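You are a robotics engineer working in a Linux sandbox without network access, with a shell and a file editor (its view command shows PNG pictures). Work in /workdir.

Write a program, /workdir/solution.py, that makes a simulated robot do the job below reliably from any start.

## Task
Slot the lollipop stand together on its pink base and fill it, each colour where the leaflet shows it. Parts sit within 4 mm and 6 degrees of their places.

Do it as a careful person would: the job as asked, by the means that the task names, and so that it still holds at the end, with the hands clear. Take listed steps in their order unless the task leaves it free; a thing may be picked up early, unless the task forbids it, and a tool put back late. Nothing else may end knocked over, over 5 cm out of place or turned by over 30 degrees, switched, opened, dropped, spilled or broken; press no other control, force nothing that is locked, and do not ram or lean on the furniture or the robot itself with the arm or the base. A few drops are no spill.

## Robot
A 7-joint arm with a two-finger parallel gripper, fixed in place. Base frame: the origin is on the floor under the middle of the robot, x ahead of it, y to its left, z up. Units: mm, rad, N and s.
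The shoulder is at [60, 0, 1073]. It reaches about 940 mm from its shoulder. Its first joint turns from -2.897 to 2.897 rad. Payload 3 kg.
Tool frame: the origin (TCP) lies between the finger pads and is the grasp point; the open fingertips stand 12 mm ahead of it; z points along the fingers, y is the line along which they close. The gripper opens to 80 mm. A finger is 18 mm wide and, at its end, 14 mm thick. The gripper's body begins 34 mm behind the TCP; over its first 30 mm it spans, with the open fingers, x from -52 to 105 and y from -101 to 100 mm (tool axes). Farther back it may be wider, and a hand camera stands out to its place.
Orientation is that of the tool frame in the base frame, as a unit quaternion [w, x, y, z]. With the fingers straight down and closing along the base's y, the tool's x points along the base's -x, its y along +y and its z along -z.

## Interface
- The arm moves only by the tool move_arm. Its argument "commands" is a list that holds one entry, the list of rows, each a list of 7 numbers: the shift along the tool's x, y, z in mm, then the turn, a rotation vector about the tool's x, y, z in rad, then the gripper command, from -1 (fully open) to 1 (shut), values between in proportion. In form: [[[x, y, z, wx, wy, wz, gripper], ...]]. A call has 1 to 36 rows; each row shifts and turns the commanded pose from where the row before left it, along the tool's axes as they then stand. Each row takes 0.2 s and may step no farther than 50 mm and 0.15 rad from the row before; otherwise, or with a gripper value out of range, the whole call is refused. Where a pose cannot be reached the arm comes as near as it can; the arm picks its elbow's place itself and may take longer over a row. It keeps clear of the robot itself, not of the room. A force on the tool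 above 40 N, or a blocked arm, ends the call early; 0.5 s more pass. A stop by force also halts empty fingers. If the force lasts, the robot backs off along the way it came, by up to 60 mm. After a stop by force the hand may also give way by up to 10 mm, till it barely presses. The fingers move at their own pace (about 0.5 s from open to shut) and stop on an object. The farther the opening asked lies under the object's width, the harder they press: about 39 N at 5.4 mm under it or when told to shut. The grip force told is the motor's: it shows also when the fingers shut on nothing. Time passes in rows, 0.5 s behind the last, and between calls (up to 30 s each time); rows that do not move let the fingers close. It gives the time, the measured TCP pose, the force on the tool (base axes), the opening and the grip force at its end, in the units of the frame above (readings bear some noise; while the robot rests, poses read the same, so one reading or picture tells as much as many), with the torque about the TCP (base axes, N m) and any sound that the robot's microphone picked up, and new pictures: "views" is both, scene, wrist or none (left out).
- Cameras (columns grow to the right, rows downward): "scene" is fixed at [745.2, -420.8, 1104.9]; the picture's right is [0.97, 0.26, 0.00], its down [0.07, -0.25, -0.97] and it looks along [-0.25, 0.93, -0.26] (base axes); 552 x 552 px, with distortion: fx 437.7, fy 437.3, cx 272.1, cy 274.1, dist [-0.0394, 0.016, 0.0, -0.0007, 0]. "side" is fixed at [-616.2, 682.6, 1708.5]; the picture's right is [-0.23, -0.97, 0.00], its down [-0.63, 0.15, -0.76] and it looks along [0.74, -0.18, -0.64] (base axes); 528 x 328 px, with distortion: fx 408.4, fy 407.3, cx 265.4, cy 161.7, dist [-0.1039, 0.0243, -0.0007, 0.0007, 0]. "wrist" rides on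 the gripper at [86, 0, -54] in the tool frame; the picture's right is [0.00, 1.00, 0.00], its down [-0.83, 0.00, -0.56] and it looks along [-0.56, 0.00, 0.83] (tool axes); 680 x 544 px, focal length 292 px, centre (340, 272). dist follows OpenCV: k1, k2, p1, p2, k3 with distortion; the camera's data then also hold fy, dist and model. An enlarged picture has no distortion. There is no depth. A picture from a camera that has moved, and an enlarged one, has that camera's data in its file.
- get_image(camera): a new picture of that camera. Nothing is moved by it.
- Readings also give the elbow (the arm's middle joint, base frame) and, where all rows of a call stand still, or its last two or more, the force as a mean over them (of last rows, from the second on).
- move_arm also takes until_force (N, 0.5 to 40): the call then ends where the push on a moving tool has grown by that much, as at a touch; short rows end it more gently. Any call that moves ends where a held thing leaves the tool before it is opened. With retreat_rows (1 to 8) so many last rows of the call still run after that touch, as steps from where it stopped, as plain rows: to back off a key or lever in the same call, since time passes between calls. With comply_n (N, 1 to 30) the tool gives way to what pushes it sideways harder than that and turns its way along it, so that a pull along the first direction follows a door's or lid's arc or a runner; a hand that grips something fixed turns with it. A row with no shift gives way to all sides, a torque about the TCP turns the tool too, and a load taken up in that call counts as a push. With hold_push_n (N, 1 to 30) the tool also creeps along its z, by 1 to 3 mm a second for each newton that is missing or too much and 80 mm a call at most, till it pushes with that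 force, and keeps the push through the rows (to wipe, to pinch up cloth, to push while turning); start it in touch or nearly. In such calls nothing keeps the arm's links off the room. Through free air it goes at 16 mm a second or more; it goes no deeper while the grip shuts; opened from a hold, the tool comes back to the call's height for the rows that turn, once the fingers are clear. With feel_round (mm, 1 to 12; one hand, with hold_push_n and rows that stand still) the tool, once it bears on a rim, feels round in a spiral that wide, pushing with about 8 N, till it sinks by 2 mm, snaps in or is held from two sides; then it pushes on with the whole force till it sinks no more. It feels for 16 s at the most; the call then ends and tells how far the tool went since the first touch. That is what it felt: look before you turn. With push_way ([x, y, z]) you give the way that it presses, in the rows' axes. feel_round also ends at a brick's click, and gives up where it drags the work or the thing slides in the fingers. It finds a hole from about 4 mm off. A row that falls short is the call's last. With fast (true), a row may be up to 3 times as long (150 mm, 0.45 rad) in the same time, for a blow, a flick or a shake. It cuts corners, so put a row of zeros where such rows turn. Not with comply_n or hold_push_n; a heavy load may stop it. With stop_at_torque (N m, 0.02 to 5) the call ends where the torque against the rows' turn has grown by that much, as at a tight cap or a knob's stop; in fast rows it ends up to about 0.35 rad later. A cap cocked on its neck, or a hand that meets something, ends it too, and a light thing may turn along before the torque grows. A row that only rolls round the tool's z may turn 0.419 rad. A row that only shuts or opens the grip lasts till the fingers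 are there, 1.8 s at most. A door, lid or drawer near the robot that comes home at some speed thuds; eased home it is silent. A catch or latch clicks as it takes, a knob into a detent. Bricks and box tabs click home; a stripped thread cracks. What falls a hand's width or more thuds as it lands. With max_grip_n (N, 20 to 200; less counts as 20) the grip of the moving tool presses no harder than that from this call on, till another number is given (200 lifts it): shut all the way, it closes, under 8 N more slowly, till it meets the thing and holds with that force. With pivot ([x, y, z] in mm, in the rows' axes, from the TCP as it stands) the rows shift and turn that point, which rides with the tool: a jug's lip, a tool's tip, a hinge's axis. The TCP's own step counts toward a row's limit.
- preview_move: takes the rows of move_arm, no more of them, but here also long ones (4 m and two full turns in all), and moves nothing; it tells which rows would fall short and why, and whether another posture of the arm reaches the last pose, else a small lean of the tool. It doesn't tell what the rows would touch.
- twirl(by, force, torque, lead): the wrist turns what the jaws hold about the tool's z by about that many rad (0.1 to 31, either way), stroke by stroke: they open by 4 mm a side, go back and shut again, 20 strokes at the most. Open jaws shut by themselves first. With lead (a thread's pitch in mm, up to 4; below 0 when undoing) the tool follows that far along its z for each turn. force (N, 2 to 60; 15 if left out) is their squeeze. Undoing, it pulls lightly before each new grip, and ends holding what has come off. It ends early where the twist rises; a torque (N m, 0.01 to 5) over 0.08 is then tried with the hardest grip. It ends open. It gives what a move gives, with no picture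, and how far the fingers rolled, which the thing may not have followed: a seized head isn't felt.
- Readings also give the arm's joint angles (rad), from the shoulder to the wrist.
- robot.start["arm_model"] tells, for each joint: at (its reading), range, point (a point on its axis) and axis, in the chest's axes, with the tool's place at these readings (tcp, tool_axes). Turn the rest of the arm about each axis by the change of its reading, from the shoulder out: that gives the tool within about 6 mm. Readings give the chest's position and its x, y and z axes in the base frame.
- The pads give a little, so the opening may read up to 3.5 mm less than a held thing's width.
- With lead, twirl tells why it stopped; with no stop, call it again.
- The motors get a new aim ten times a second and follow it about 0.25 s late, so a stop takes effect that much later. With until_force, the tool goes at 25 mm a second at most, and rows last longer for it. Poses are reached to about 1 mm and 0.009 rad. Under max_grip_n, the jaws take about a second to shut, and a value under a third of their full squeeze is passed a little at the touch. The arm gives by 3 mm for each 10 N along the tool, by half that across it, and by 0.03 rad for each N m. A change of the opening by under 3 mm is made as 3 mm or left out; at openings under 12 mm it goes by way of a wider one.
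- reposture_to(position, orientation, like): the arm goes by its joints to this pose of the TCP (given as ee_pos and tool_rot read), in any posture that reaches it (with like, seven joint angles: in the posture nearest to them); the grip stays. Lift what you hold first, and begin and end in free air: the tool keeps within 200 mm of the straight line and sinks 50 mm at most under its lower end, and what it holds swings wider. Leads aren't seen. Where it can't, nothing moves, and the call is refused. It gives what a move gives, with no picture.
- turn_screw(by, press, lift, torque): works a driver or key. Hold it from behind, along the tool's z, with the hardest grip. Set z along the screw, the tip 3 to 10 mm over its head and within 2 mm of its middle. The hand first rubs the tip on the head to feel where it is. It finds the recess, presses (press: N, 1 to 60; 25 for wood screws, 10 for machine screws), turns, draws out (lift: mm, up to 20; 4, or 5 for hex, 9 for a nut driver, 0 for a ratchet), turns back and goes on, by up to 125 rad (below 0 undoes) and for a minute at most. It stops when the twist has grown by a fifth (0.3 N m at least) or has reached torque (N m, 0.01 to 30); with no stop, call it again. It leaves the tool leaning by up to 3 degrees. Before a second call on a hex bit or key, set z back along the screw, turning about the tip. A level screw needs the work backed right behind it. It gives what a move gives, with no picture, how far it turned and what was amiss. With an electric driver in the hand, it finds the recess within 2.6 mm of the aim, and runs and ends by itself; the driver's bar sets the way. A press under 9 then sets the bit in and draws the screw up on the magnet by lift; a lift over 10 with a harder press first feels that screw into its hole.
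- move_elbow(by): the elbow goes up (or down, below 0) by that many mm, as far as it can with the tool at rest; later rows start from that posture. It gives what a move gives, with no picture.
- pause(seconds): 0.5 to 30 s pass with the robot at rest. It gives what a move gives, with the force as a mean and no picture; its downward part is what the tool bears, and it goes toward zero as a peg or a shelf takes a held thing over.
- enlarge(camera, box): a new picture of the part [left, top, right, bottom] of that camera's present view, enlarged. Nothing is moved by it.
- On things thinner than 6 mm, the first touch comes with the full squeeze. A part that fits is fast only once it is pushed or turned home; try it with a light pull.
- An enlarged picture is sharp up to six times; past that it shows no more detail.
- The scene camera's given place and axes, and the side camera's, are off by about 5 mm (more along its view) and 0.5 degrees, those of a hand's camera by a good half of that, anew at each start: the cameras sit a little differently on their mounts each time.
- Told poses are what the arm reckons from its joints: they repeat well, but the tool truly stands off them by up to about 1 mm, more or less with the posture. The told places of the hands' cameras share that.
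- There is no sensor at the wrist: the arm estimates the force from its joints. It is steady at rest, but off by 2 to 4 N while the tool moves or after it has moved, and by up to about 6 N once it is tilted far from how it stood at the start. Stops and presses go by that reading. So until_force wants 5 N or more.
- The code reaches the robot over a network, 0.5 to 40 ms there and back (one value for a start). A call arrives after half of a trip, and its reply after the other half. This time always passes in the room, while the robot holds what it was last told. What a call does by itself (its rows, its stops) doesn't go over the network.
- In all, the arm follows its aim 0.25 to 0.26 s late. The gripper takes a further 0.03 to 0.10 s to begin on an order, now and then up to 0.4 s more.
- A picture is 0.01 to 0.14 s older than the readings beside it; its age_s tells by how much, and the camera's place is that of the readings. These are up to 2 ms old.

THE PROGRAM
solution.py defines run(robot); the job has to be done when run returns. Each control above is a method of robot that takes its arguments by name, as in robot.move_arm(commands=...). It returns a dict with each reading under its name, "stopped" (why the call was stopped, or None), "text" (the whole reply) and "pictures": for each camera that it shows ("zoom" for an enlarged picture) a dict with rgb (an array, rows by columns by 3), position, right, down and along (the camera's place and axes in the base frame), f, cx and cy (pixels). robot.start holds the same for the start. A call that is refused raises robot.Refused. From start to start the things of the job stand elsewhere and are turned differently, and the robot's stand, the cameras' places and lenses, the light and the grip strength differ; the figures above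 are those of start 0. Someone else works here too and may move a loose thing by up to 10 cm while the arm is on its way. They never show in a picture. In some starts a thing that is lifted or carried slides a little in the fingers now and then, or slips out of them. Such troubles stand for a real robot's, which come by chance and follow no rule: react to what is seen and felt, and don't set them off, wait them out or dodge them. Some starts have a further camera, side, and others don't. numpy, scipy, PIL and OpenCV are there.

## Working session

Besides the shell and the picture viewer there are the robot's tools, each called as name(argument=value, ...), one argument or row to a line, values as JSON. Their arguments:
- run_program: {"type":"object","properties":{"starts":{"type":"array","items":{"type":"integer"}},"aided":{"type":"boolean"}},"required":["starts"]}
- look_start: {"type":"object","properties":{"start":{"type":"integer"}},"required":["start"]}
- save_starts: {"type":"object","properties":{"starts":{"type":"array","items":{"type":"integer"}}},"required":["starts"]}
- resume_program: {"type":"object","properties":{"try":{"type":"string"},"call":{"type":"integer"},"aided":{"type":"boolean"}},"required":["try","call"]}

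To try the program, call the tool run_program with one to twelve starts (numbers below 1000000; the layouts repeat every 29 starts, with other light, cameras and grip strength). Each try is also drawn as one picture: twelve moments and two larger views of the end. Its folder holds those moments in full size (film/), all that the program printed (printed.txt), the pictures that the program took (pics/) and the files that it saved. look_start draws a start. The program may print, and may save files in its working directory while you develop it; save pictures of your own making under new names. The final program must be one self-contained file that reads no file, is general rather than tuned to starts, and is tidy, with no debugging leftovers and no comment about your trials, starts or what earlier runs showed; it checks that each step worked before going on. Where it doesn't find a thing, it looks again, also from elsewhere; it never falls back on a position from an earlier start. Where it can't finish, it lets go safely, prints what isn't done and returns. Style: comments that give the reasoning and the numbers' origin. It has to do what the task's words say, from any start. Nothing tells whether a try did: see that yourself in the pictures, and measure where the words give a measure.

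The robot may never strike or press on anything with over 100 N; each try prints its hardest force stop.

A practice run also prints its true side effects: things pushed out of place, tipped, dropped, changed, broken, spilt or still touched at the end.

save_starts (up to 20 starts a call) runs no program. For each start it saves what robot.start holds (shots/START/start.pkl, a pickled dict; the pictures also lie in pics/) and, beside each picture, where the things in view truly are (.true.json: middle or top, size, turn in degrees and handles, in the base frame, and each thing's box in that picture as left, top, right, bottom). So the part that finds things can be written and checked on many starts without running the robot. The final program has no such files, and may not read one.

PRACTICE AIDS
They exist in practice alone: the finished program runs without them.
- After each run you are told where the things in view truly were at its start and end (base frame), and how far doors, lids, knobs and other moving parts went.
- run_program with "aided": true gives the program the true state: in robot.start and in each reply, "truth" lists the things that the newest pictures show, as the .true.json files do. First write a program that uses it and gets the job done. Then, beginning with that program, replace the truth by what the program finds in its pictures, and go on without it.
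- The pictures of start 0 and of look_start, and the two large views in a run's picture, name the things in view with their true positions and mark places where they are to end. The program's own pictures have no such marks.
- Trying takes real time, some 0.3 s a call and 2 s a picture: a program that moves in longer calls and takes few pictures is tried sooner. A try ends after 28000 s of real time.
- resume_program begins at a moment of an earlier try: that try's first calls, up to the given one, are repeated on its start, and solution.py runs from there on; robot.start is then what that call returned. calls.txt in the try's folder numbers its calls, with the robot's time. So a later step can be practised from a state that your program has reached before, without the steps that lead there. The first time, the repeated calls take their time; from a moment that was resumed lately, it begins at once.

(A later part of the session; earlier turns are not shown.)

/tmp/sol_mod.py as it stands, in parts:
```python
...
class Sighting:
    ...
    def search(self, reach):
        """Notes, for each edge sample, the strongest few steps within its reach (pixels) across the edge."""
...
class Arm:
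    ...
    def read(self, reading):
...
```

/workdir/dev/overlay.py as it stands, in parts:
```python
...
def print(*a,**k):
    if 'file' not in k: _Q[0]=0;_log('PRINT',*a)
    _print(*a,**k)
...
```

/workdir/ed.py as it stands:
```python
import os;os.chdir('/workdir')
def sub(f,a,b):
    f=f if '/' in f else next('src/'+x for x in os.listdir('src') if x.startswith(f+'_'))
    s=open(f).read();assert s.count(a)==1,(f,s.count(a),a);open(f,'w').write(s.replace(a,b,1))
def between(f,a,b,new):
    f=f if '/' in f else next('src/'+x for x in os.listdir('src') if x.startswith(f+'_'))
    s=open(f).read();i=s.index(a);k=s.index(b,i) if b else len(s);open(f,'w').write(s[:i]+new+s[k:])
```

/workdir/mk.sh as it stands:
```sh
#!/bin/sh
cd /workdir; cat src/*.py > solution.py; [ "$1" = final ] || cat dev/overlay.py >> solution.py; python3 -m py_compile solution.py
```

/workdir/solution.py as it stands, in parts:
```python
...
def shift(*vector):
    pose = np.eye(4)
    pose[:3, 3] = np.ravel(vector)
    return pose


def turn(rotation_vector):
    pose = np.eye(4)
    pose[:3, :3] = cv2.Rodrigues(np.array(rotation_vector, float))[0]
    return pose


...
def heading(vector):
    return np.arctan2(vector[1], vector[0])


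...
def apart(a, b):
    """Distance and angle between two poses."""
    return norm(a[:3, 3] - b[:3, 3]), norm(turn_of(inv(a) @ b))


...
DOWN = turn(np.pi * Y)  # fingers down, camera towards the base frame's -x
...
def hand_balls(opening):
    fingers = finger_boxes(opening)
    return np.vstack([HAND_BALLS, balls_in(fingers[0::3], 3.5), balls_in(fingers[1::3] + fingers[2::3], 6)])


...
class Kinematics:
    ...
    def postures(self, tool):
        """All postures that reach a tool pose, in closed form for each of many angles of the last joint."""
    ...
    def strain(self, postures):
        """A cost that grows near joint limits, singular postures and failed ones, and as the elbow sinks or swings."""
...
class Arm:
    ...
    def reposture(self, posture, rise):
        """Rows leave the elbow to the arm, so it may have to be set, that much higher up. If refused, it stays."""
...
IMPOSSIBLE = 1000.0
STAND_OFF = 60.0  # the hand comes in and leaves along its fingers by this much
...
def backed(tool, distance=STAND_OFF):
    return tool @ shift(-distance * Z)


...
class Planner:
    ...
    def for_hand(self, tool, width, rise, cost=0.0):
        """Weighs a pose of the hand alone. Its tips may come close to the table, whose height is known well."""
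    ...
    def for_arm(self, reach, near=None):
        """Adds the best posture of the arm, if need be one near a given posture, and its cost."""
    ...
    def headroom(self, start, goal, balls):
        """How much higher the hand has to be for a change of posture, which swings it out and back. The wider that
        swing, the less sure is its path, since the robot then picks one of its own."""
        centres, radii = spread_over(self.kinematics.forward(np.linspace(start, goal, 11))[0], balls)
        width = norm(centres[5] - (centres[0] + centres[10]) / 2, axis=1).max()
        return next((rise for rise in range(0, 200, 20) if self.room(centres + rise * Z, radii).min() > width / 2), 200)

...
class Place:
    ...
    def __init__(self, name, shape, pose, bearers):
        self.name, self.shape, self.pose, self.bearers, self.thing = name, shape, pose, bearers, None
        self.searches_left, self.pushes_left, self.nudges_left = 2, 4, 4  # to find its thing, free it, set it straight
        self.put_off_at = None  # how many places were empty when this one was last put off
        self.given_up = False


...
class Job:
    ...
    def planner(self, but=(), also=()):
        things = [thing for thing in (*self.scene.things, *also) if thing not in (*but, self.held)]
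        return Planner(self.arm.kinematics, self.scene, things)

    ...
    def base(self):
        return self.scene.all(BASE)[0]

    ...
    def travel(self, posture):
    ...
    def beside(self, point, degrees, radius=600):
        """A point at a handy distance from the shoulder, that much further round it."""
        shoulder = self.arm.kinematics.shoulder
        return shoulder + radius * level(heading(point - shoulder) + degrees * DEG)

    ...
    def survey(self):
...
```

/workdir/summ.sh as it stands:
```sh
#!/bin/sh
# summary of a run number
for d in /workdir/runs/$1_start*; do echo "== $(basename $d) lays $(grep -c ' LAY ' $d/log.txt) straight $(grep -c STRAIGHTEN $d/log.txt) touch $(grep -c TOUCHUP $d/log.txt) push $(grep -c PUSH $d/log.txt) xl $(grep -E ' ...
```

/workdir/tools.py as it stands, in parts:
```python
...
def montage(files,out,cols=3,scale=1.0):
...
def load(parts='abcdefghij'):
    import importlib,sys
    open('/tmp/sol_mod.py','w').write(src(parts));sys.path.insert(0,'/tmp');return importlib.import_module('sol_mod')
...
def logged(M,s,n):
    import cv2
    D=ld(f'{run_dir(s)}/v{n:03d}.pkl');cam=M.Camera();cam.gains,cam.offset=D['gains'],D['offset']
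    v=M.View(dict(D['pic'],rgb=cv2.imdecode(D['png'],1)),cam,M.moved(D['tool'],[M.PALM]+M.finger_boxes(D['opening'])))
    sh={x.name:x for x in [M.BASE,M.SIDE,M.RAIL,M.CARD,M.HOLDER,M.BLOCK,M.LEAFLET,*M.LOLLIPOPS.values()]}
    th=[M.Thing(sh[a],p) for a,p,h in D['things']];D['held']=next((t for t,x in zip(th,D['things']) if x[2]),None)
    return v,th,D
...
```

```bash
cd /workdir && ./summ.sh 058; for s in 4024 4005; do echo == $s; grep -A7 -E ' RACK| FRAME' runs/058_start$s/log.txt | grep -E 'RACK|FRAME|stand|!' | cut -c1-200; grep -E 'repost' runs/058_start$s/log.txt | cut -c1-200; done; grep -E 'PUSH|PRINT|TAKE|LAY|!|laid' runs/058_start4024/log.txt | cut -c1-170 | head -70
```

```text
== 058_start4005 lays 4 straight 2 touch 2 push 0 xl 0 surveys 2  [ste 0, ste 0, dri 0, dri 0, hea 0, red 5, yel 5, gre 5, gre 5, red 5, yel 5,]
== 058_start4024 lays 8 straight 1 touch 0 push 3 xl 0 surveys 31  [ste 0, ste 0, dri 0, dri 0, hea 0, red 5, yel 5, gre 5, gre 5, yel 5,]
== 4024
  769 c479 RACK -1 0.7820730724298388
  819 c503     stand v [123, 124, 125] share 0.92 n 3865 d [ 1.  -0.1  0. ] l[ 0. -0. -0.]t4 r[ 4.3 -0.1 -0.1]t4 f[1.3 0.  0. ]t0 b[ 4.   0.3 -0. ]t0
  819 c503 FRAME right side
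  858 c523     stand v [126, 127, 128] share 0.96 n 3853 d [-0.1 -0.2 -0.2] l[-0.1 -0.1  0. ]t0 r[ 0.3 -0.1 -0. ]t0 f[ 0. -0. -0.]t0 b[-0.1  0.3  0. ]t0
 1617 c961 RACK 1 0.2889613290238726
 1663 c982     stand v [254, 255, 256] share 0.92 n 3416 d [-0.4  0.   0.3] l[-4.2  0.  -0.1]t4 r[-4.2 -0.  -0.1]t4 f[-1.7 -0.2  0. ]t0 b[-0.9  0.4  0. ]t0
 1663 c982 FRAME left side
 1701 c1001     stand v [257, 258, 259] share 0.96 n 3336 d [ 0.2  0.3 -0. ] l[ 0.1  0.  -0. ]t0 r[ 0.3 -0.  -0. ]t0 f[ 0.2 -0.2 -0. ]t0 b[0.1 0.5 0. ]t0
  135 c70     repost rise 0 [-4.2  1.   7.3 -0.2 -3.6  0.5  2.1] [ 1.6  6.3 -0.3 10.3  0.1 19.8 -0.1]
  311 c174    repost rise 0 [ 6.2  0.2 -7.2 -0.   2.2  0.2 -1.3] [ 2.9  2.9  2.3 16.   0.  12.8  0.1]
  774 c481    repost rise 0 [ 9.8 -0.2 -9.9  0.2  1.5 -0.9 -0.9] [ -0.2   1.2   6.   23.6 -14.7   0.3   6.6]
== 4005
  528 c347 RACK -1 0.9060432600653179
  566 c367     stand v [93, 94, 95] share 0.93 n 3848 d [ 0.2  0.5 -0.1] l[ 4.3 -0.  -0.2]t4 r[ 4.5  0.  -0.2]t4 f[ 1.9  0.3 -0. ]t0 b[-0.7  0.2 -0. ]t0
  566 c367 FRAME left side
  605 c386     stand v [96, 97, 98] share 0.95 n 3901 d [-0.4  0.5 -0.1] l[-0.2 -0.  -0. ]t0 r[-0.1  0.  -0. ]t0 f[ 0.   0.2 -0. ]t0 b[-0.2  0.3  0. ]t0
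  820 c578 RACK 1 0.6891547318083799
  868 c602     stand v [174, 175, 176] share 0.93 n 3358 d [-0.9  0.6  0.1] l[-4.   0.1 -0.1]t4 r[-4.1 -0.1 -0.1]t4 f[-1.3  0.4  0. ]t0 b[-4.2  0.1 -0. ]t0
  868 c602 FRAME left side
  906 c620     stand v [177, 178, 179] share 0.96 n 3409 d [ 0.1  0.7 -0.1] l[ 0.   0.1 -0. ]t0 r[ 0.1 -0.  -0. ]t0 f[ 0.1  0.4 -0. ]t0 b[ 0.2  0.1 -0. ]t0
   33 c28  LAY green lollipop
   33 c28  PUSH green lollipop [679.3 106.  753.1] cost 4.0 [ 25.7 -23.7   0. ]
   83 c39  PRINT Trying again: the green lollipop had to be pushed into the open
   99 c50  LAY green lollipop
   99 c50  PUSH green lollipop [685.9 103.6 753.6] cost 3.3 [ 19.6 -15.5   0. ]
  122 c62  PRINT Trying again: the green lollipop had to be pushed into the open
  142 c75  LAY red lollipop
  142 c75  TAKE red lollipop [720.   60.  753.2] cost 5.2 gap 40 rise 50 z [  0.   0. -10.] cpu 43
  170 c91     ! move_arm stopped in row 23: TOUCH {} [-1.1, 1.9, 2.8] 25.9
  176 c95  laid True
  176 c95  LAY yellow lollipop
  176 c95  TAKE yellow lollipop [634.8 301.9 753.2] cost 1.6 gap 40 rise 50 z [ -0.   0. -10.] cpu 48
  209 c118    ! move_arm stopped in row 22: TOUCH {} [-0.9, -0.1, 2.8] 25.6
  215 c122 laid True
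  215 c122 LAY red lollipop
  215 c122 TAKE red lollipop [762.3 216.2 753.3] cost 2.3 gap 40 rise 60 z [  0.   0. -10.] cpu 58
  233 c129 PRINT Trying again: the red lollipop is not where it was
  332 c187 LAY green lollipop
  332 c187 TAKE green lollipop [692.1 100.1 753.4] cost 4.8 gap 33 rise 50 z [-0.4  2.  -9.8] cpu 74
  349 c194    ! move_arm stopped in row 6: TOUCH {} [-1.0, 0.3, 2.0] 33.4
  351 c195 PRINT Trying again: something is in the way to the green lollipop
  375 c210 LAY green lollipop
  375 c210 PUSH green lollipop [691.2 103.6 752.1] cost 1.3 [ 27.9 -21.1   0. ]
  400 c222 PRINT Trying again: the green lollipop had to be pushed into the open
  415 c233 LAY red lollipop
  415 c233 TAKE red lollipop [749.9 226.9 753.7] cost 3.0 gap 40 rise 60 z [ 1.2  1.7 -9.8] cpu 91
  455 c254    ! move_arm stopped in row 24: TOUCH {} [-1.5, 0.6, 1.8] 25.4
  461 c258 laid True
  461 c258 TAKE side [291.7 638.1 745.7] cost 0.7 gap 47 rise 60 z [ -0.   0. -10.] cpu 94
  487 c272    ! move_arm stopped in row 19: TOUCH {} [-0.7, -0.7, 1.7] 32.6
  493 c276 PRINT Trying again: the side has slid in the fingers
  516 c290 TAKE side [292.2 639.1 745.9] cost 1.2 gap 47 rise 60 z [  0.   0. -10.] cpu 102
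  553 c312    ! move_arm stopped in row 13: TOUCH {} [0.5, -0.9, 2.3] 32.6
  573 c327 TAKE side [377.8 607.1 745.6] cost 0.7 gap 47 rise 60 z [  0.  -0. -10.] cpu 104
  603 c349    ! move_arm stopped in row 13: TOUCH {} [0.8, 0.8, 2.0] 32.6
  609 c355 TAKE rail [338.1 276.6 739.4] cost 0.5 gap 44 rise 45 z [  0.  -0. -10.] cpu 105
  632 c373    ! move_arm stopped in row 13: TOUCH {} [-0.2, -0.7, 1.7] 29.8
  638 c379 TAKE rail [175.3 517.  739.4] cost 0.6 gap 44 rise 45 z [ -0.   0. -10.] cpu 106
  674 c404    ! move_arm stopped in row 14: TOUCH {} [-1.0, -0.3, 1.9] 29.8
  680 c410 TAKE card [285.7 578.4 746. ] cost 0.5 gap 17 rise 55 z [  0.  -0. -10.] cpu 109
  713 c431    ! move_arm stopped in row 24: TOUCH {} [-2.2, -0.9, 3.4] 2.7
  719 c437 TAKE yellow lollipop [662.  -53.2 752.9] cost 1.2 gap 40 rise 50 z [ 5.1 -2.9 -8.1] cpu 112
  763 c471    ! move_arm stopped in row 14: TOUCH {} [-6.0, -0.8, 2.7] 25.4
  858 c523 TAKE red lollipop [710.9   0.9 752.5] cost 1.2 gap 40 rise 50 z [ 5.6  1.7 -8.1] cpu 118
  904 c554    ! move_arm stopped in row 14: TOUCH {} [-3.2, -0.6, 3.4] 25.4
  911 c562 TAKE green lollipop [463.3 134.4 753. ] cost 1.0 gap 40 rise 60 z [ 2.6  5.3 -8.1] cpu 122
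  950 c593    ! move_arm stopped in row 13: TOUCH {} [-4.6, -1.3, 3.1] 25.4
  956 c601 TAKE green lollipop [703.3  94.6 753.2] cost 1.4 gap 40 rise 50 z [ 1.   5.8 -8.1] cpu 123
 1000 c633    ! move_arm stopped in row 14: TOUCH {} [-4.1, -1.1, 3.5] 25.9
 1006 c641 TAKE yellow lollipop [642.1  51.2 752.9] cost 2.8 gap 40 rise 50 z [-5.6  1.6 -8.1] cpu 126
 1050 c671    ! move_arm stopped in row 14: TOUCH {} [-3.0, -0.2, 3.9] 25.9
 1057 c679 TAKE red lollipop [789.6 128.7 752.2] cost 1.6 gap 40 rise 50 z [ 3.8 -4.5 -8.1] cpu 127
 1079 c691    ! move_arm stopped in row 8: the held thing left the tool {} [-0.1, 0.2, 0.1] 0.0
 1079 c691 PRINT Trying again: the red lollipop has slipped out
 1080 c692    ! move_arm  {'heard': 'thud'} [-0.2, 0.2, 0.0] 80.0
 1083 c693    ! move_arm  {'heard': 'thud'} [0.9, -1.3, -0.2] 80.0
 1252 c779 PRINT Trying again: no red lollipop is to be seen
 1435 c870 PRINT Trying again: no red lollipop is to be seen
 1617 c961 PRINT Not finished: the red lollipop cannot be found
 1723 c1014 PRINT The red lollipop in the front rail is not in place.
 1723 c1014 PRINT t 1722.8 calls 1014 pics 262 cpu 238
```

```bash
cd /workdir && awk '$1>=1057 && $1<=1110' runs/058_start4024/log.txt | cut -c1-200; sed -n '683,696p' runs/058_start4024/calls.txt | cut -c1-260; ls runs/058_start4024/film; cat tools.py | head -80
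```

```text
 1057 c679     stand v [188] share 0.93 n 879 d [0.2 0.4 0. ] l[-0.1  0.1 -0. ]t0 r[-0.2  0.1 -0. ]t0 f[-0.1  0.1 -0.1]t0 b[-0.3  0.4  0.2]t0
 1057 c679     fit yellow 1 v [188] sup 0.78 col 0.84 n 63 d [0.9 0.4 0.3] [-0.3  1.5 -0. ] err [-0.4 -0.2  0.4] 5
 1057 c679 TAKE red lollipop [789.6 128.7 752.2] cost 1.6 gap 40 rise 50 z [ 3.8 -4.5 -8.1] cpu 127
 1072 c686     fit red lo 1 v [189] sup 0.91 col 0.96 n 74 d [ 2.9 -3.2  1.3] [-0.2 -0.2 -0.3] err [0.4 0.7 0.6] 81
 1072 c686     fit red lo 1 v [189] sup 0.96 col 0.96 n 74 d [ 0.  -0.   0.5] [-0.2 -0.2 -0. ] err [0.4 0.7 0.7] 81
 1074 c688     fit red lo 1 v [190] sup 0.95 col 0.96 n 72 d [0.1 0.3 1. ] [0.4 0.5 0.1] err [0.5 1.  1.8] 81
 1074 c688     fit red lo 1 v [190] sup 0.92 col 0.96 n 72 d [-0.   0.   1.4] [ 0.2  0.3 -0. ] err [0.5 1.  1.6] 81
 1079 c691    ! move_arm stopped in row 8: the held thing left the tool {} [-0.1, 0.2, 0.1] 0.0
 1079 c691 PRINT Trying again: the red lollipop has slipped out
 1079 c691 LOOK AGAIN
 1080 c692    ! move_arm  {'heard': 'thud'} [-0.2, 0.2, 0.0] 80.0
 1083 c693    ! move_arm  {'heard': 'thud'} [0.9, -1.3, -0.2] 80.0
 1102 c704     stand v [191, 192, 193] share 0.98 n 2086 d [-0.3  0.4 -0.5] l[-0.3  0.1 -0. ]t0 r[-0.1  0.1 -0. ]t0 f[-0.4 -0.1  0. ]t0 b[-0.7  0.3  0.1]t0
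 1102 c704     fit panel  1 v [191, 192, 193] sup 0.86 col 0.81 n 48 d [1.4 2.8 0.5] [ 1.3 -0.4 -1.1] err
 1102 c704     fit drille 1 v [191, 192, 193] sup 0.95 col 0.96 n 463 d [-1.5  0.9 -0.7] [ 0.  -0.5 -0.4] err [-0.4  1.1 -1.9] 0
 1102 c704     fit leafle 1 v [191, 192, 193] sup 1.00 col 0.99 n 274 d [-1.1 -0.6  1.3] [ 0.3 -0.1  0. ] err [-0.8 -0.  -0.1] 0
 1102 c704     fit red lo 1 v [191, 192, 193] sup 0.10 col 0.83 n 44 d [-1.8 -1.2  0.2] [ 1.3 -1.9 -0. ] err [-77.6  -1.2 -47.1] 5
 1102 c704     fit red lo 1 v [191, 192, 193] sup 0.10 col 0.78 n 45 d [0.6 1.  0.6] [-2.3  1.9 -0. ] err [-77.5  -0.9 -46.9] 5
 1102 c704     fit red lo 1 v [191, 192, 193] sup 0.10 col 0.80 n 46 d [-1.7  1.   2.1] [-2.5 -0.1 -0. ] err [-77.4  -1.9 -45.4] 5
 1102 c704     fit red lo 1 v [191, 192, 193] sup 0.10 col 0.79 n 49 d [-3.1  0.1  2.2] [ 0.2 -3.9 -0.3] err [-76.9  -2.1 -45.3] 5
 1102 c704     fit red lo 1 v [191, 192, 193] sup 0.11 col 0.79 n 44 d [-4.4 -1.5  1.1] [ 3.2 -6.3 -0.4] err [-77.7  -1.5 -46.4] 5
 1102 c704     fit red lo 1 v [191, 192, 193] sup 0.11 col 0.80 n 47 d [-4.  -3.2 -0.5] [ 4.9 -5.8  0. ] err [-78.4  -1.  -48. ] 5
 1102 c704     fit red lo 1 v [191, 192, 193] sup 0.26 col 0.37 n 38 d [-0.7 -1.7 -0.9] [-1.5  1.5 -0.2] err [-76.4   2.9 -48.5] 5
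 1102 c704     fit red lo 1 v [191, 192, 193] sup 0.12 col 0.76 n 45 d [-1.  -1.6 -1.1] [ 1.4 -0.9  0.2] err [-79.8   1.1 -48.6] 5
 1102 c704     fit red lo 1 v [191, 192, 193] sup 0.11 col 0.69 n 42 d [ 0.1  0.3 -0. ] [-1.2  1.3 -0.1] err [-79.3   0.9 -47.5] 5
 1102 c704   NOT SITTING red lollipop in the front rail
 1102 c704 found 14 missing ['red lollipop'] cpu 131
683 1066.2 s move_arm
684 1069.3 s move_arm
685 1071.7 s move_arm
686 1071.7 s get_image
687 1074.3 s move_arm
688 1074.3 s get_image
689 1075.9 s move_arm
690 1077.0 s move_arm
691 1079.0 s move_arm
692 1080.3 s move_arm
693 1083.4 s move_arm
694 1086.1 s move_arm
695 1088.8 s move_arm
696 1090.6 s move_arm
00_0s.png
01_70s.png
02_104s.png
03_170s.png
04_265s.png
05_408s.png
06_568s.png
07_783s.png
08_968s.png
09_1197s.png
10_1401s.png
11_1723s.png
import pickle,json,glob,numpy as np
def truth(s):
    th={}
    for f in sorted(glob.glob(f'/workdir/shots/{s}/pics/*.true.json')):
        for t in json.load(open(f))['things']:
            th[(t['name'],tuple(t.get('centre',t.get('top',[]))))]=t
    return [t for k,t in sorted(th.items())]
def start(s):
    return pickle.load(open(f'/workdir/shots/{s}/start.pkl','rb'))
def montage(files,out,cols=3,scale=1.0):
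    import cv2
    ims=[cv2.imread(f) if isinstance(f,str) else f for f in files]
    ims=[cv2.resize(i,None,fx=scale,fy=scale,interpolation=cv2.INTER_AREA if scale<1 else cv2.INTER_CUBIC) if scale!=1 else i for i in ims]
    h=max(i.shape[0] for i in ims);w=max(i.shape[1] for i in ims)
    cols=min(cols,len(ims))
    W=np.zeros((h*((len(ims)+cols-1)//cols),w*cols,3),np.uint8)
    for k,i in enumerate(ims): W[(k//cols)*h:(k//cols)*h+i.shape[0],(k%cols)*w:(k%cols)*w+i.shape[1]]=i
    cv2.imwrite(out,W)
def proj(P,X):
    d=np.asarray(X,float)-P['position'];z=d@P['along']
    return np.stack([P['cx']+P['f']*(d@P['right'])/z,P['cy']+P['f']*(d@P['down'])/z],-1)
def rectify(P,o,a,b,ra,rb,k,grid=10):
    import cv2
    A,B=np.meshgrid(np.arange(ra[0],ra[1],1/k),np.arange(rb[1],rb[0],-1/k))
    uv=(proj(P,o+A[...,None]*a+B[...,None]*b)-.5).astype(np.float32)
    im=cv2.remap(P['rgb'][...,::-1].copy(),uv[...,0],uv[...,1],cv2.INTER_CUBIC)
    if grid:
        ov=im.copy()
        for x in range(int(np.ceil(ra[0]/grid))*grid,int(ra[1]),grid):
            u=int(round((x-ra[0])*k));cv2.line(ov,(u,0),(u,im.shape[0]),(255,0,0),1)
            if x%(2*grid)==0:
                for t in(im,ov):cv2.putText(t,str(x),(u-8,10),0,.35,(0,255,255),1)
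        for y in range(int(np.ceil(rb[0]/grid))*grid,int(rb[1]),grid):
            v=int(round((rb[1]-y)*k));cv2.line(ov,(0,v),(im.shape[1],v),(255,0,0),1)
            if y%(2*grid)==0:
                for t in(im,ov):cv2.putText(t,str(y),(0,v+3),0,.35,(0,255,255),1)
        im=cv2.addWeighted(im,.75,ov,.25,0)
    return im
def ld(f): return pickle.load(open(f,'rb'))
def src(parts='abcde'):
    return ''.join(open(f).read() for f in sorted(glob.glob('/workdir/src/*.py')) if f.split('/')[-1][0] in parts)
def load(parts='abcdefghij'):
    import importlib,sys
    open('/tmp/sol_mod.py','w').write(src(parts));sys.path.insert(0,'/tmp');return importlib.import_module('sol_mod')
def overlay(M,view,things,scale=1):
    import cv2
    im=cv2.resize(np.ascontiguousarray(view.raw[...,::-1]),None,fx=scale,fy=scale,interpolation=cv2.INTER_CUBIC)
    for t in things:
        s=M.Sighting(view,t.shape,t.pose,M.boxes_of(things,[t]))
        for p,o in zip(s.pixels,s.on_outline): cv2.circle(im,tuple(np.int32(((p+.5)*scale-.5)*16)),14,(0,0,0) if o else (255,0,255),-1,cv2.LINE_AA,4)
    return im
def run_dir(s): return sorted(glob.glob(f'/workdir/runs/*_start{s}'))[-1] if '_' not in str(s) else f'/workdir/runs/{s}'
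def logged(M,s,n):
    import cv2
    D=ld(f'{run_dir(s)}/v{n:03d}.pkl');cam=M.Camera();cam.gains,cam.offset=D['gains'],D['offset']
    v=M.View(dict(D['pic'],rgb=cv2.imdecode(D['png'],1)),cam,M.moved(D['tool'],[M.PALM]+M.finger_boxes(D['opening'])))
    sh={x.name:x for x in [M.BASE,M.SIDE,M.RAIL,M.CARD,M.HOLDER,M.BLOCK,M.LEAFLET,*M.LOLLIPOPS.values()]}
    th=[M.Thing(sh[a],p) for a,p,h in D['things']];D['held']=next((t for t,x in zip(th,D['things']) if x[2]),None)
    return v,th,D
def job_from(M,s,n):
    v,th,D=logged(M,s,n)
    class R: start=globals()['start'](0);Refused=Exception
    j=M.Job(R);j.scene.things=th;j.scene.table_height=D['h'];j.scene.table_outline=D['outline']
    j.arm.posture=D['posture'];j.arm.tool=j.arm.aim=D['tool'];j.arm.camera=v.camera;j.arm.opening=D['opening']
    j.stand=M.Stand(j.base,(['green','red','yellow'],['red','yellow','green']))
    for p in j.stand.places:
        for t in j.scene.all(p.shape):
            if M.norm(t.middle-M.Thing(p.shape,j.stand.due(p)).middle)<10 and t is not D['held']: p.thing=t
    if D['held']: j.held=D['held'];j.hold=M.inv(D['tool'])@j.held.pose
    return j,v,D
def lib_job(M,s):
    D=ld('/workdir/dev/scenes.pkl')[s]
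    class R: start=globals()['start'](0);Refused=Exception
    sh={x.name:x for x in [M.BASE,M.SIDE,M.RAIL,M.CARD,M.HOLDER,M.BLOCK,M.LEAFLET,*M.LOLLIPOPS.values()]}
    j=M.Job(R);j.scene.things=[M.Thing(sh[a],p) for a,p in D['things']];j.scene.table_height=D['h'];j.scene.table_outline=D['outline']
    j.stand=M.Stand(j.base,(['green','red','yellow'],['red','yellow','green']));return j
```

```bash
cd /workdir && head -30 dev/drop.py; head -20 dev/roll.py; grep -n "max_grip" src/*.py; grep -H -B1 -A3 "lollipop has slipped out" runs/0[3-5]*/log.txt | grep -E "left the tool|heard|slipped" | sed 's/runs\///;s/log.txt//' | cut -c1-130 | grep -v PRINT | tail -50
```

```text
# ==== deliberate drops of rails ====
_R=np.random.default_rng();_D=[None,0]
_tk=Job.take
def _take(s,t,p):
    _D[0]=None;_tk(s,t,p)
    if t.shape is RAIL: _D[0]=int(_R.integers(1,28)) if _D[1]%3!=2 else None;_D[1]+=1
Job.take=_take
_pt=Arm.pass_through
def _pass(s,poses,**k):
    j=_J[0]
    if _D[0] is None or not j.held or k: return _pt(s,poses,**k)
    if len(poses)<=_D[0]: _D[0]-=len(poses);return _pt(s,poses,**k)
    n=_D[0];_D[0]=None;poses=list(poses[:n+2])
    steps=[inv(a)@b for a,b in zip([s.aim,*poses],[*poses,poses[-1]])]
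    rows=[[*st[:3,3].tolist(),*turn_of(st).tolist(),1.0 if i<n else 0.15] for i,st in enumerate(steps)]
    r=s.robot.move_arm(commands=[rows]);s.aim=poses[-1];s.read(r);s.robot.pause(seconds=1.5);s.set_fingers(0)
    r=s.robot.get_image(camera='scene');tr=r['truth']+s.robot.get_image(camera='wrist')['truth']
    _log('DROPPED from',s.tool[:3,3],sorted({(t['centre'][2],t['tilt']) for t in tr if 'rail' in t['name']}))
Arm.pass_through=_pass
_fl=Job.fill
def _fill(s,p):
    if p.shape is CARD: raise Stuck('enough')
    p.searches_left=1
    _fl(s,p)
Job.fill=_fill
def print(*a,**k):
    if 'file' not in k: _Q[0]=0;_log('PRINT',*a)
    else: _print(*a,**k)

# ==== deliberate rolling of rails ====
_NR=[0]
Job.clear_the_way=lambda s:setattr(s,"way_is_clear",True)
_fl=Job.fill
def _fill(s,p):
    global lying,RAIL_WIDTH
    if p.shape is CARD: raise Stuck('enough')
    if p.shape is RAIL and not _NR[0]:
        _NR[0]=1;t=min(s.loose(RAIL),key=lambda t:norm(t.middle-s.base.middle));ly=lying
        try:
            lying=on_end;s.lay_elsewhere(t,p)
            q=1+int(s.base.pose[0,3]>555)
            lying=lambda th,h:raised(rolled(ly(th,h),q),4*(q%2))
            gs=grips_to_shift
            def g2(th):
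                for c,tool,w in gs(Thing(RAIL,rolled(th.pose,-q))): yield c,tool,(22 if q%2 else 30)
            globals()['grips_to_shift']=g2
            s.lay_elsewhere(t,p)
        finally: lying=ly;globals()['grips_to_shift']=_GS
032_start16/-  698 c453    ! move_arm stopped in row 4: the held thing left the tool {} [-3.3, 1.4, -0.5] 0.0
032_start28/-  891 c512    ! move_arm stopped in row 4: the held thing left the tool {} [-0.3, -0.7, -1.6] 0.0
032_start30/-   73 c34     ! move_arm stopped in row 7: the held thing left the tool {} [2.2, 0.1, -0.4] 0.0
032_start41/-  406 c255    ! move_arm stopped in row 9: the held thing left the tool {'heard': 'thud'} [1.1, -2.5, -2.3] 0.0
032_start41/-  517 c314    ! move_arm stopped in row 13: the held thing left the tool {} [0.1, -1.9, -0.9] 0.0
032_start52/-  195 c104    ! move_arm stopped in row 5: the held thing left the tool {} [-0.9, -0.4, -0.5] 0.0
033_start45/-  102 c52     ! move_arm stopped in row 7: the held thing left the tool {} [-1.0, -0.9, 0.0] 0.0
033_start45/-  560 c345    ! move_arm stopped in row 5: the held thing left the tool {'heard': 'thud'} [-0.9, 0.3, 1.6] 0.0
033_start51/-  148 c74     ! move_arm stopped in row 12: the held thing left the tool {} [1.2, 0.5, 0.9] 0.0
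034_start104/-  696 c468    ! move_arm stopped in row 13: the held thing left the tool {'heard': 'thud'} [-2.6, 0.1, -1.6] 0.0
034_start69/-  849 c546    ! move_arm stopped in row 6: the held thing left the tool {'heard': 'thud'} [-0.2, 2.0, -1.8] 0.0
034_start77/-  347 c222    ! move_arm stopped in row 8: the held thing left the tool {'heard': 'thud'} [-0.8, -1.2, -1.6] 0.0
034_start77/-  348 c223    ! move_arm  {'heard': 'thud, thud, thud, thud'} [-0.4, -0.9, -1.3] 80.1
034_start77/-  514 c323    ! move_arm stopped in row 11: the held thing left the tool {'heard': 'thud'} [0.6, -1.4, -1.1] 0.0
037_start10/-  116 c65     ! move_arm stopped in row 3: the held thing left the tool {} [-1.6, -2.2, -0.2] 0.0
043_start101/-  135 c66     ! move_arm stopped in row 8: the held thing left the tool {} [1.4, -0.8, 0.1] 0.0
043_start102/-  190 c97     ! move_arm stopped in row 9: the held thing left the tool {'heard': 'thud'} [0.8, 0.7, 1.2] 0.0
043_start77/-   81 c40     ! move_arm stopped in row 5: the held thing left the tool {} [-0.5, -0.6, -0.1] 0.0
043_start77/-  611 c412    ! move_arm stopped in row 8: the held thing left the tool {} [-0.2, -0.8, -1.2] 0.0
043_start98/-  131 c64     ! move_arm stopped in row 8: the held thing left the tool {} [-0.9, -0.9, -0.2] 0.0
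058_start4024/- 1079 c691    ! move_arm stopped in row 8: the held thing left the tool {} [-0.1, 0.2, 0.1] 0.0
058_start4024/- 1080 c692    ! move_arm  {'heard': 'thud'} [-0.2, 0.2, 0.0] 80.0
058_start4024/- 1083 c693    ! move_arm  {'heard': 'thud'} [0.9, -1.3, -0.2] 80.0
```

```bash
cd /workdir && python3 - <<'E'
from tools import *
import cv2
M=load()
ims=[]
for n in (189,190,191,192):
    v,th,D=logged(M,'058_start4024',n); ims.append(cv2.imdecode(D['png'],1)[...,::-1].copy())
print(D['outline'])
montage(ims,'v/m.png',2,0.8)
E
```

```text
[[[1046.6527   160.06595]]

 [[ 850.6527   672.0659 ]]

 [[ 846.6527   680.0659 ]]

 [[ 378.6527  1148.0659 ]]

 [[ 358.6527  1148.0659 ]]

 [[ 318.6527  1112.0659 ]]

 [[ 258.6527  1056.0659 ]]

 [[ 226.65271 1024.0659 ]]

 [[ -81.34729  712.0659 ]]

 [[-129.34729  660.0659 ]]

 [[-129.34729  640.0659 ]]

 [[ 698.6527  -187.93405]]

 [[ 718.6527  -187.93405]]

 [[1010.6527   104.06595]]

 [[1046.6527   144.06595]]]
```

View /workdir/v/m.png

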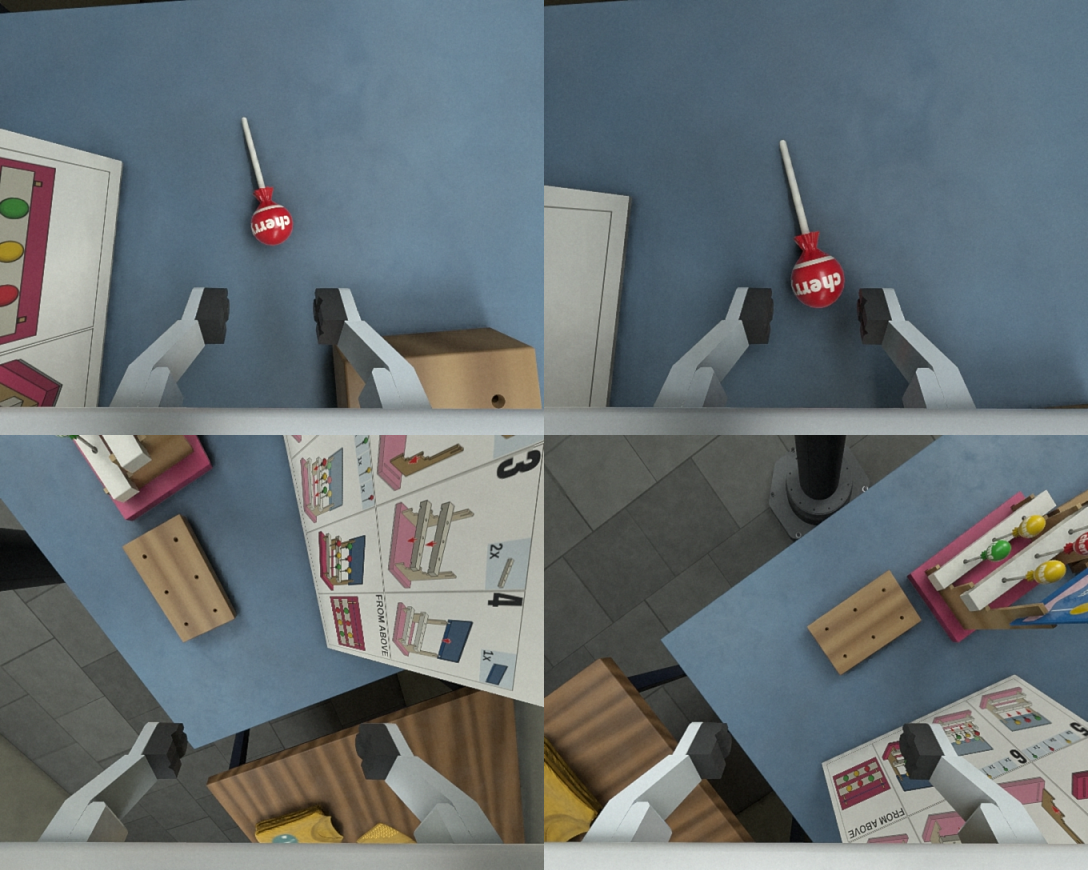

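```bash
cd /workdir && cat > dev/slips.py <<'E'
import glob,re,sys,numpy as np
for f in sorted(glob.glob('/workdir/runs/0[3-9]*/log.txt')):
    L=open(f).read().split('\n')
    for i,l in enumerate(L):
        m=re.search(r'the (\w+) lollipop has slipped out',l)
        if not m: continue
        c=m.group(1)
        prev=[x for x in L[:i] if ' TAKE ' in x][-1]
        k=L.index(prev)
        held=[x for x in L[k:i] if ' held ' in x and '!' not in x]
        nxt=[x for x in L[i:] if re.search(r' (TAKE|PUSH) '+c,x)][:2]
        g=lambda x:np.array(re.search(r'\[([^\]]*)\]',x).group(1).split(),float)
        z=np.array(re.search(r' z \[([^\]]*)\]',prev).group(1).split(),float)/10
        print(f.split('/')[3],c,'lift' if not held else 'carry',g(prev)[:2].round(),z.round(1),[(g(x)-g(prev))[:2].round() for x in nxt])
E
python3 dev/slips.py
```

```text
032_start16 red carry [553. 173.] [-0.2 -0.4 -0.9] [array([-118.,  385.])]
032_start28 green carry [359. 409.] [ 0. -0. -1.] [array([  14., -123.]), array([  62., -106.])]
032_start30 green lift [188. 456.] [-0.  0. -1.] [array([ 14., -12.]), array([-17., -46.])]
032_start41 green carry [385. 274.] [ 0.6 -0.1 -0.8] [array([ 232., -156.]), array([ 228., -157.])]
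032_start41 green carry [613. 117.] [ 0.1  0.2 -1. ] [array([-41., -54.]), array([-160.,  164.])]
032_start52 green lift [709. 295.] [-0.2  0.  -1. ] [array([ -44., -295.]), array([24., -3.])]
033_start45 yellow carry [751. 188.] [-0.  0. -1.] [array([-104.,  -36.]), array([ 24., -23.])]
033_start45 red carry [562. 432.] [ 0.4  0.2 -0.9] [array([35., 49.]), array([ -10., -259.])]
033_start51 yellow carry [635. 301.] [ 0. -0. -1.] [array([  41., -362.]), array([   7., -251.])]
034_start104 yellow carry [702. 370.] [-0.   0.4 -0.9] [array([-22.,  60.]), array([-316.,  -96.])]
034_start69 yellow carry [486. 199.] [ 0.2 -0.4 -0.9] [array([ 16., -24.])]
034_start77 green carry [306. 315.] [ 0.4 -0.5 -0.8] [array([381.,  50.]), array([360.,  99.])]
034_start77 green carry [687. 365.] [ 0.4  0.1 -0.9] [array([-21.,  49.])]
037_start10 red carry [739. 254.] [ 0.   0.2 -1. ] []
043_start101 red lift [781. 232.] [ 0.  0. -1.] [array([  60., -113.]), array([-16., -10.])]
043_start102 yellow carry [533. 220.] [-0.  0. -1.] [array([ 202., -144.]), array([  9., -22.])]
043_start77 red carry [504. 309.] [ 0.1 -0.2 -1. ] [array([ 324., -277.]), array([  33., -203.])]
043_start77 red lift [753.  10.] [ 0.5  0.3 -0.8] [array([26., 16.])]
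043_start98 red lift [694. 348.] [-0.  0. -1.] [array([  9., -12.]), array([-107., -210.])]
058_start4024 red lift [790. 129.] [ 0.4 -0.4 -0.8] []
```

```bash
cd /workdir && python3 - <<'E'
from ed import *
sub('h',"self.nudges_left = 2, 4, 4","self.nudges_left = 2, 5, 4")
E
./mk.sh final; cat >> solution.py <<'E'


def run(robot):
    np.set_printoptions(precision=2, suppress=True, linewidth=200)
    job = Job(robot)
    job.survey()
    arm = job.arm
    for tool in (shift(job.base.middle + 130 * Z) @ turn(heading(job.base.middle) * Z) @ turn(0.7 * X) @ DOWN,
                 shift(job.base.middle + 130 * Z) @ turn(heading(job.base.middle) * Z) @ turn(-0.7 * Y) @ DOWN,
                 shift(job.beside(job.base.middle, -20, 800) - 80 * Z) @ DOWN):
        reach = job.planner().for_arm(job.planner().for_hand(backed(tool, -STAND_OFF), 66, 0))
        if reach.cost >= IMPOSSIBLE:
            print('no'); continue
        job.travel(reach.empty)
        ps = arm.kinematics.postures(arm.tool)
        ps = ps[arm.kinematics.strain(ps) < 6]
        p = ps[np.argmax(np.abs(ps - arm.posture).max(1))]
        rise = job.planner().headroom(arm.posture, p, hand_balls(80))
        print('from', arm.posture, 'to', p, 'rise', rise)
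        before = arm.tool
        arm.reposture(p, max(rise, 100))
        print(' ->', arm.posture, arm.short, arm.stopped, apart(before, arm.tool))
E
```

```text
(no output)
```

run_program(
  starts=[4024],
  aided=true,
)

```text
start 4024: the program ran to its end; ended at 105 s after 47 calls; force stops 0; side effects: none; picture: runs/059_start4024/film.png
truly, at the start (base frame, mm): stand base middle [471.0, 387.0, 752.0], turned -43.0 degrees; stepped side middle [292.0, 638.0, 833.0], turned -49.0 degrees; stepped side middle [378.0, 607.0, 833.0], turned 131.0 degrees; drilled rail middle [176.0, 516.0, 751.0], turned 119.0 degrees; drilled rail middle [339.0, 276.0, 751.0], turned 147.0 degrees; header card middle [286.0, 579.0, 792.0], turned -49.0 degrees; red lollipop middle [735.0, 87.0, 748.0], turned -30.0 degrees; yellow lollipop middle [611.0, 52.0, 748.0], turned 91.0 degrees; green lollipop middle [478.0, 163.0, 748.0], turned -28.0 degrees; green lollipop middle [701.0, 129.0, 748.0], turned -33.0 degrees; red lollipop middle [740.0, 193.0, 749.0], turned 135.0 degrees; yellow lollipop middle [663.0, 286.0, 748.0], turned -122.0 degrees; panel holder middle [319.0, 608.0, 753.0], turned -49.0 degrees; drilled block middle [608.0, 184.0, 754.0], turned -45.0 degrees
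truly, at the end (base frame, mm): stand base middle [471.0, 387.0, 752.0], turned -43.0 degrees; stepped side middle [292.0, 638.0, 833.0], turned -49.0 degrees; stepped side middle [378.0, 607.0, 833.0], turned 131.0 degrees; drilled rail middle [176.0, 516.0, 751.0], turned 119.0 degrees; drilled rail middle [339.0, 276.0, 751.0], turned 147.0 degrees; header card middle [286.0, 579.0, 792.0], turned -49.0 degrees; red lollipop middle [735.0, 87.0, 748.0], turned -30.0 degrees; yellow lollipop middle [611.0, 52.0, 748.0], turned 91.0 degrees; green lollipop middle [478.0, 163.0, 748.0], turned -28.0 degrees; green lollipop middle [701.0, 129.0, 748.0], turned -33.0 degrees; red lollipop middle [740.0, 193.0, 749.0], turned 135.0 degrees; yellow lollipop middle [663.0, 286.0, 748.0], turned -122.0 degrees; drilled block middle [608.0, 184.0, 754.0], turned -45.0 degrees; panel holder middle [319.0, 608.0, 753.0], turned -49.0 degrees; leaflet middle [852.0, 386.0, 873.0], turned -54.0 degrees
from [ 0.51  0.4   0.09  2.09  0.86  0.94 -0.72] to [-2.19 -0.43  2.75  2.07  1.03  1.07 -0.81] rise 40
 -> [-1.91 -0.51  2.44  2.05  1.16  1.19 -0.86] False None (np.float64(0.3000000000000303), np.float64(0.003936170548744174))
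from [ 1.39  0.42 -0.53  2.13  2.62  0.05 -2.32] to [ 0.67  0.35  0.03  2.11 -2.75  0.03 -3.53] rise 140
 -> [ 0.71  0.35  0.    2.11 -2.8   0.02 -3.46] False None (np.float64(0.7141428428542802), np.float64(0.0033028741484059966))
no
```

```bash
cd /workdir && ./mk.sh final && python3 dev/lint.py && cp solution.py dev/final_v5.py && md5sum solution.py && sed -n 1,60p solution.py && grep -n -i -E "start [0-9]|trial|earlier run|debug|TODO|XXX|open\(|pickle" solution.py
```

```text
unused {'rim'}
unknown attr set()
long [] lines 2131
479fcdf8a5245c695402cb6a2ee2d452  solution.py
"""Slots the lollipop stand together on its pink base and fills it as the leaflet shows.

The hand camera surveys the table and is calibrated on the base. Every part is then found by fitting its edges to
the pictures, taken with a grip that suits both where it lies and where it goes, measured again in the hand against
the stand, lowered by touch and checked. The order is the leaflet's: sides, rails, card, back row, front row.

Units are mm and rad. A pose is a 4 x 4 matrix, in the base frame unless its name says otherwise.
"""
import contextlib
import functools
import itertools
import typing

import cv2
import numpy as np
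from numpy.linalg import inv, norm
from scipy.spatial.transform import Rotation

X, Y, Z = np.eye(3)
DEG = np.pi / 180


class Stuck(Exception):
    """The job cannot be taken further."""


class Retry(Exception):
    """This attempt at a step failed; look again and make another. The views are those that showed the trouble."""

    def __init__(self, message, *views):
        super().__init__(message)
        self.views = list(views)


class NoWay(Retry):
    """No route was found, and nothing has moved."""


# ---------------------------------------------------------------------------------------------------------------------
# Geometry
# ---------------------------------------------------------------------------------------------------------------------

def shift(*vector):
    pose = np.eye(4)
    pose[:3, 3] = np.ravel(vector)
    return pose


def turn(rotation_vector):
    pose = np.eye(4)
    pose[:3, :3] = cv2.Rodrigues(np.array(rotation_vector, float))[0]
    return pose


def turn_of(pose):
    return Rotation.from_matrix(pose[..., :3, :3]).as_rotvec()


def carry(pose, points):
    return np.asarray(points, float) @ pose[:3, :3].T + pose[:3, 3]
```

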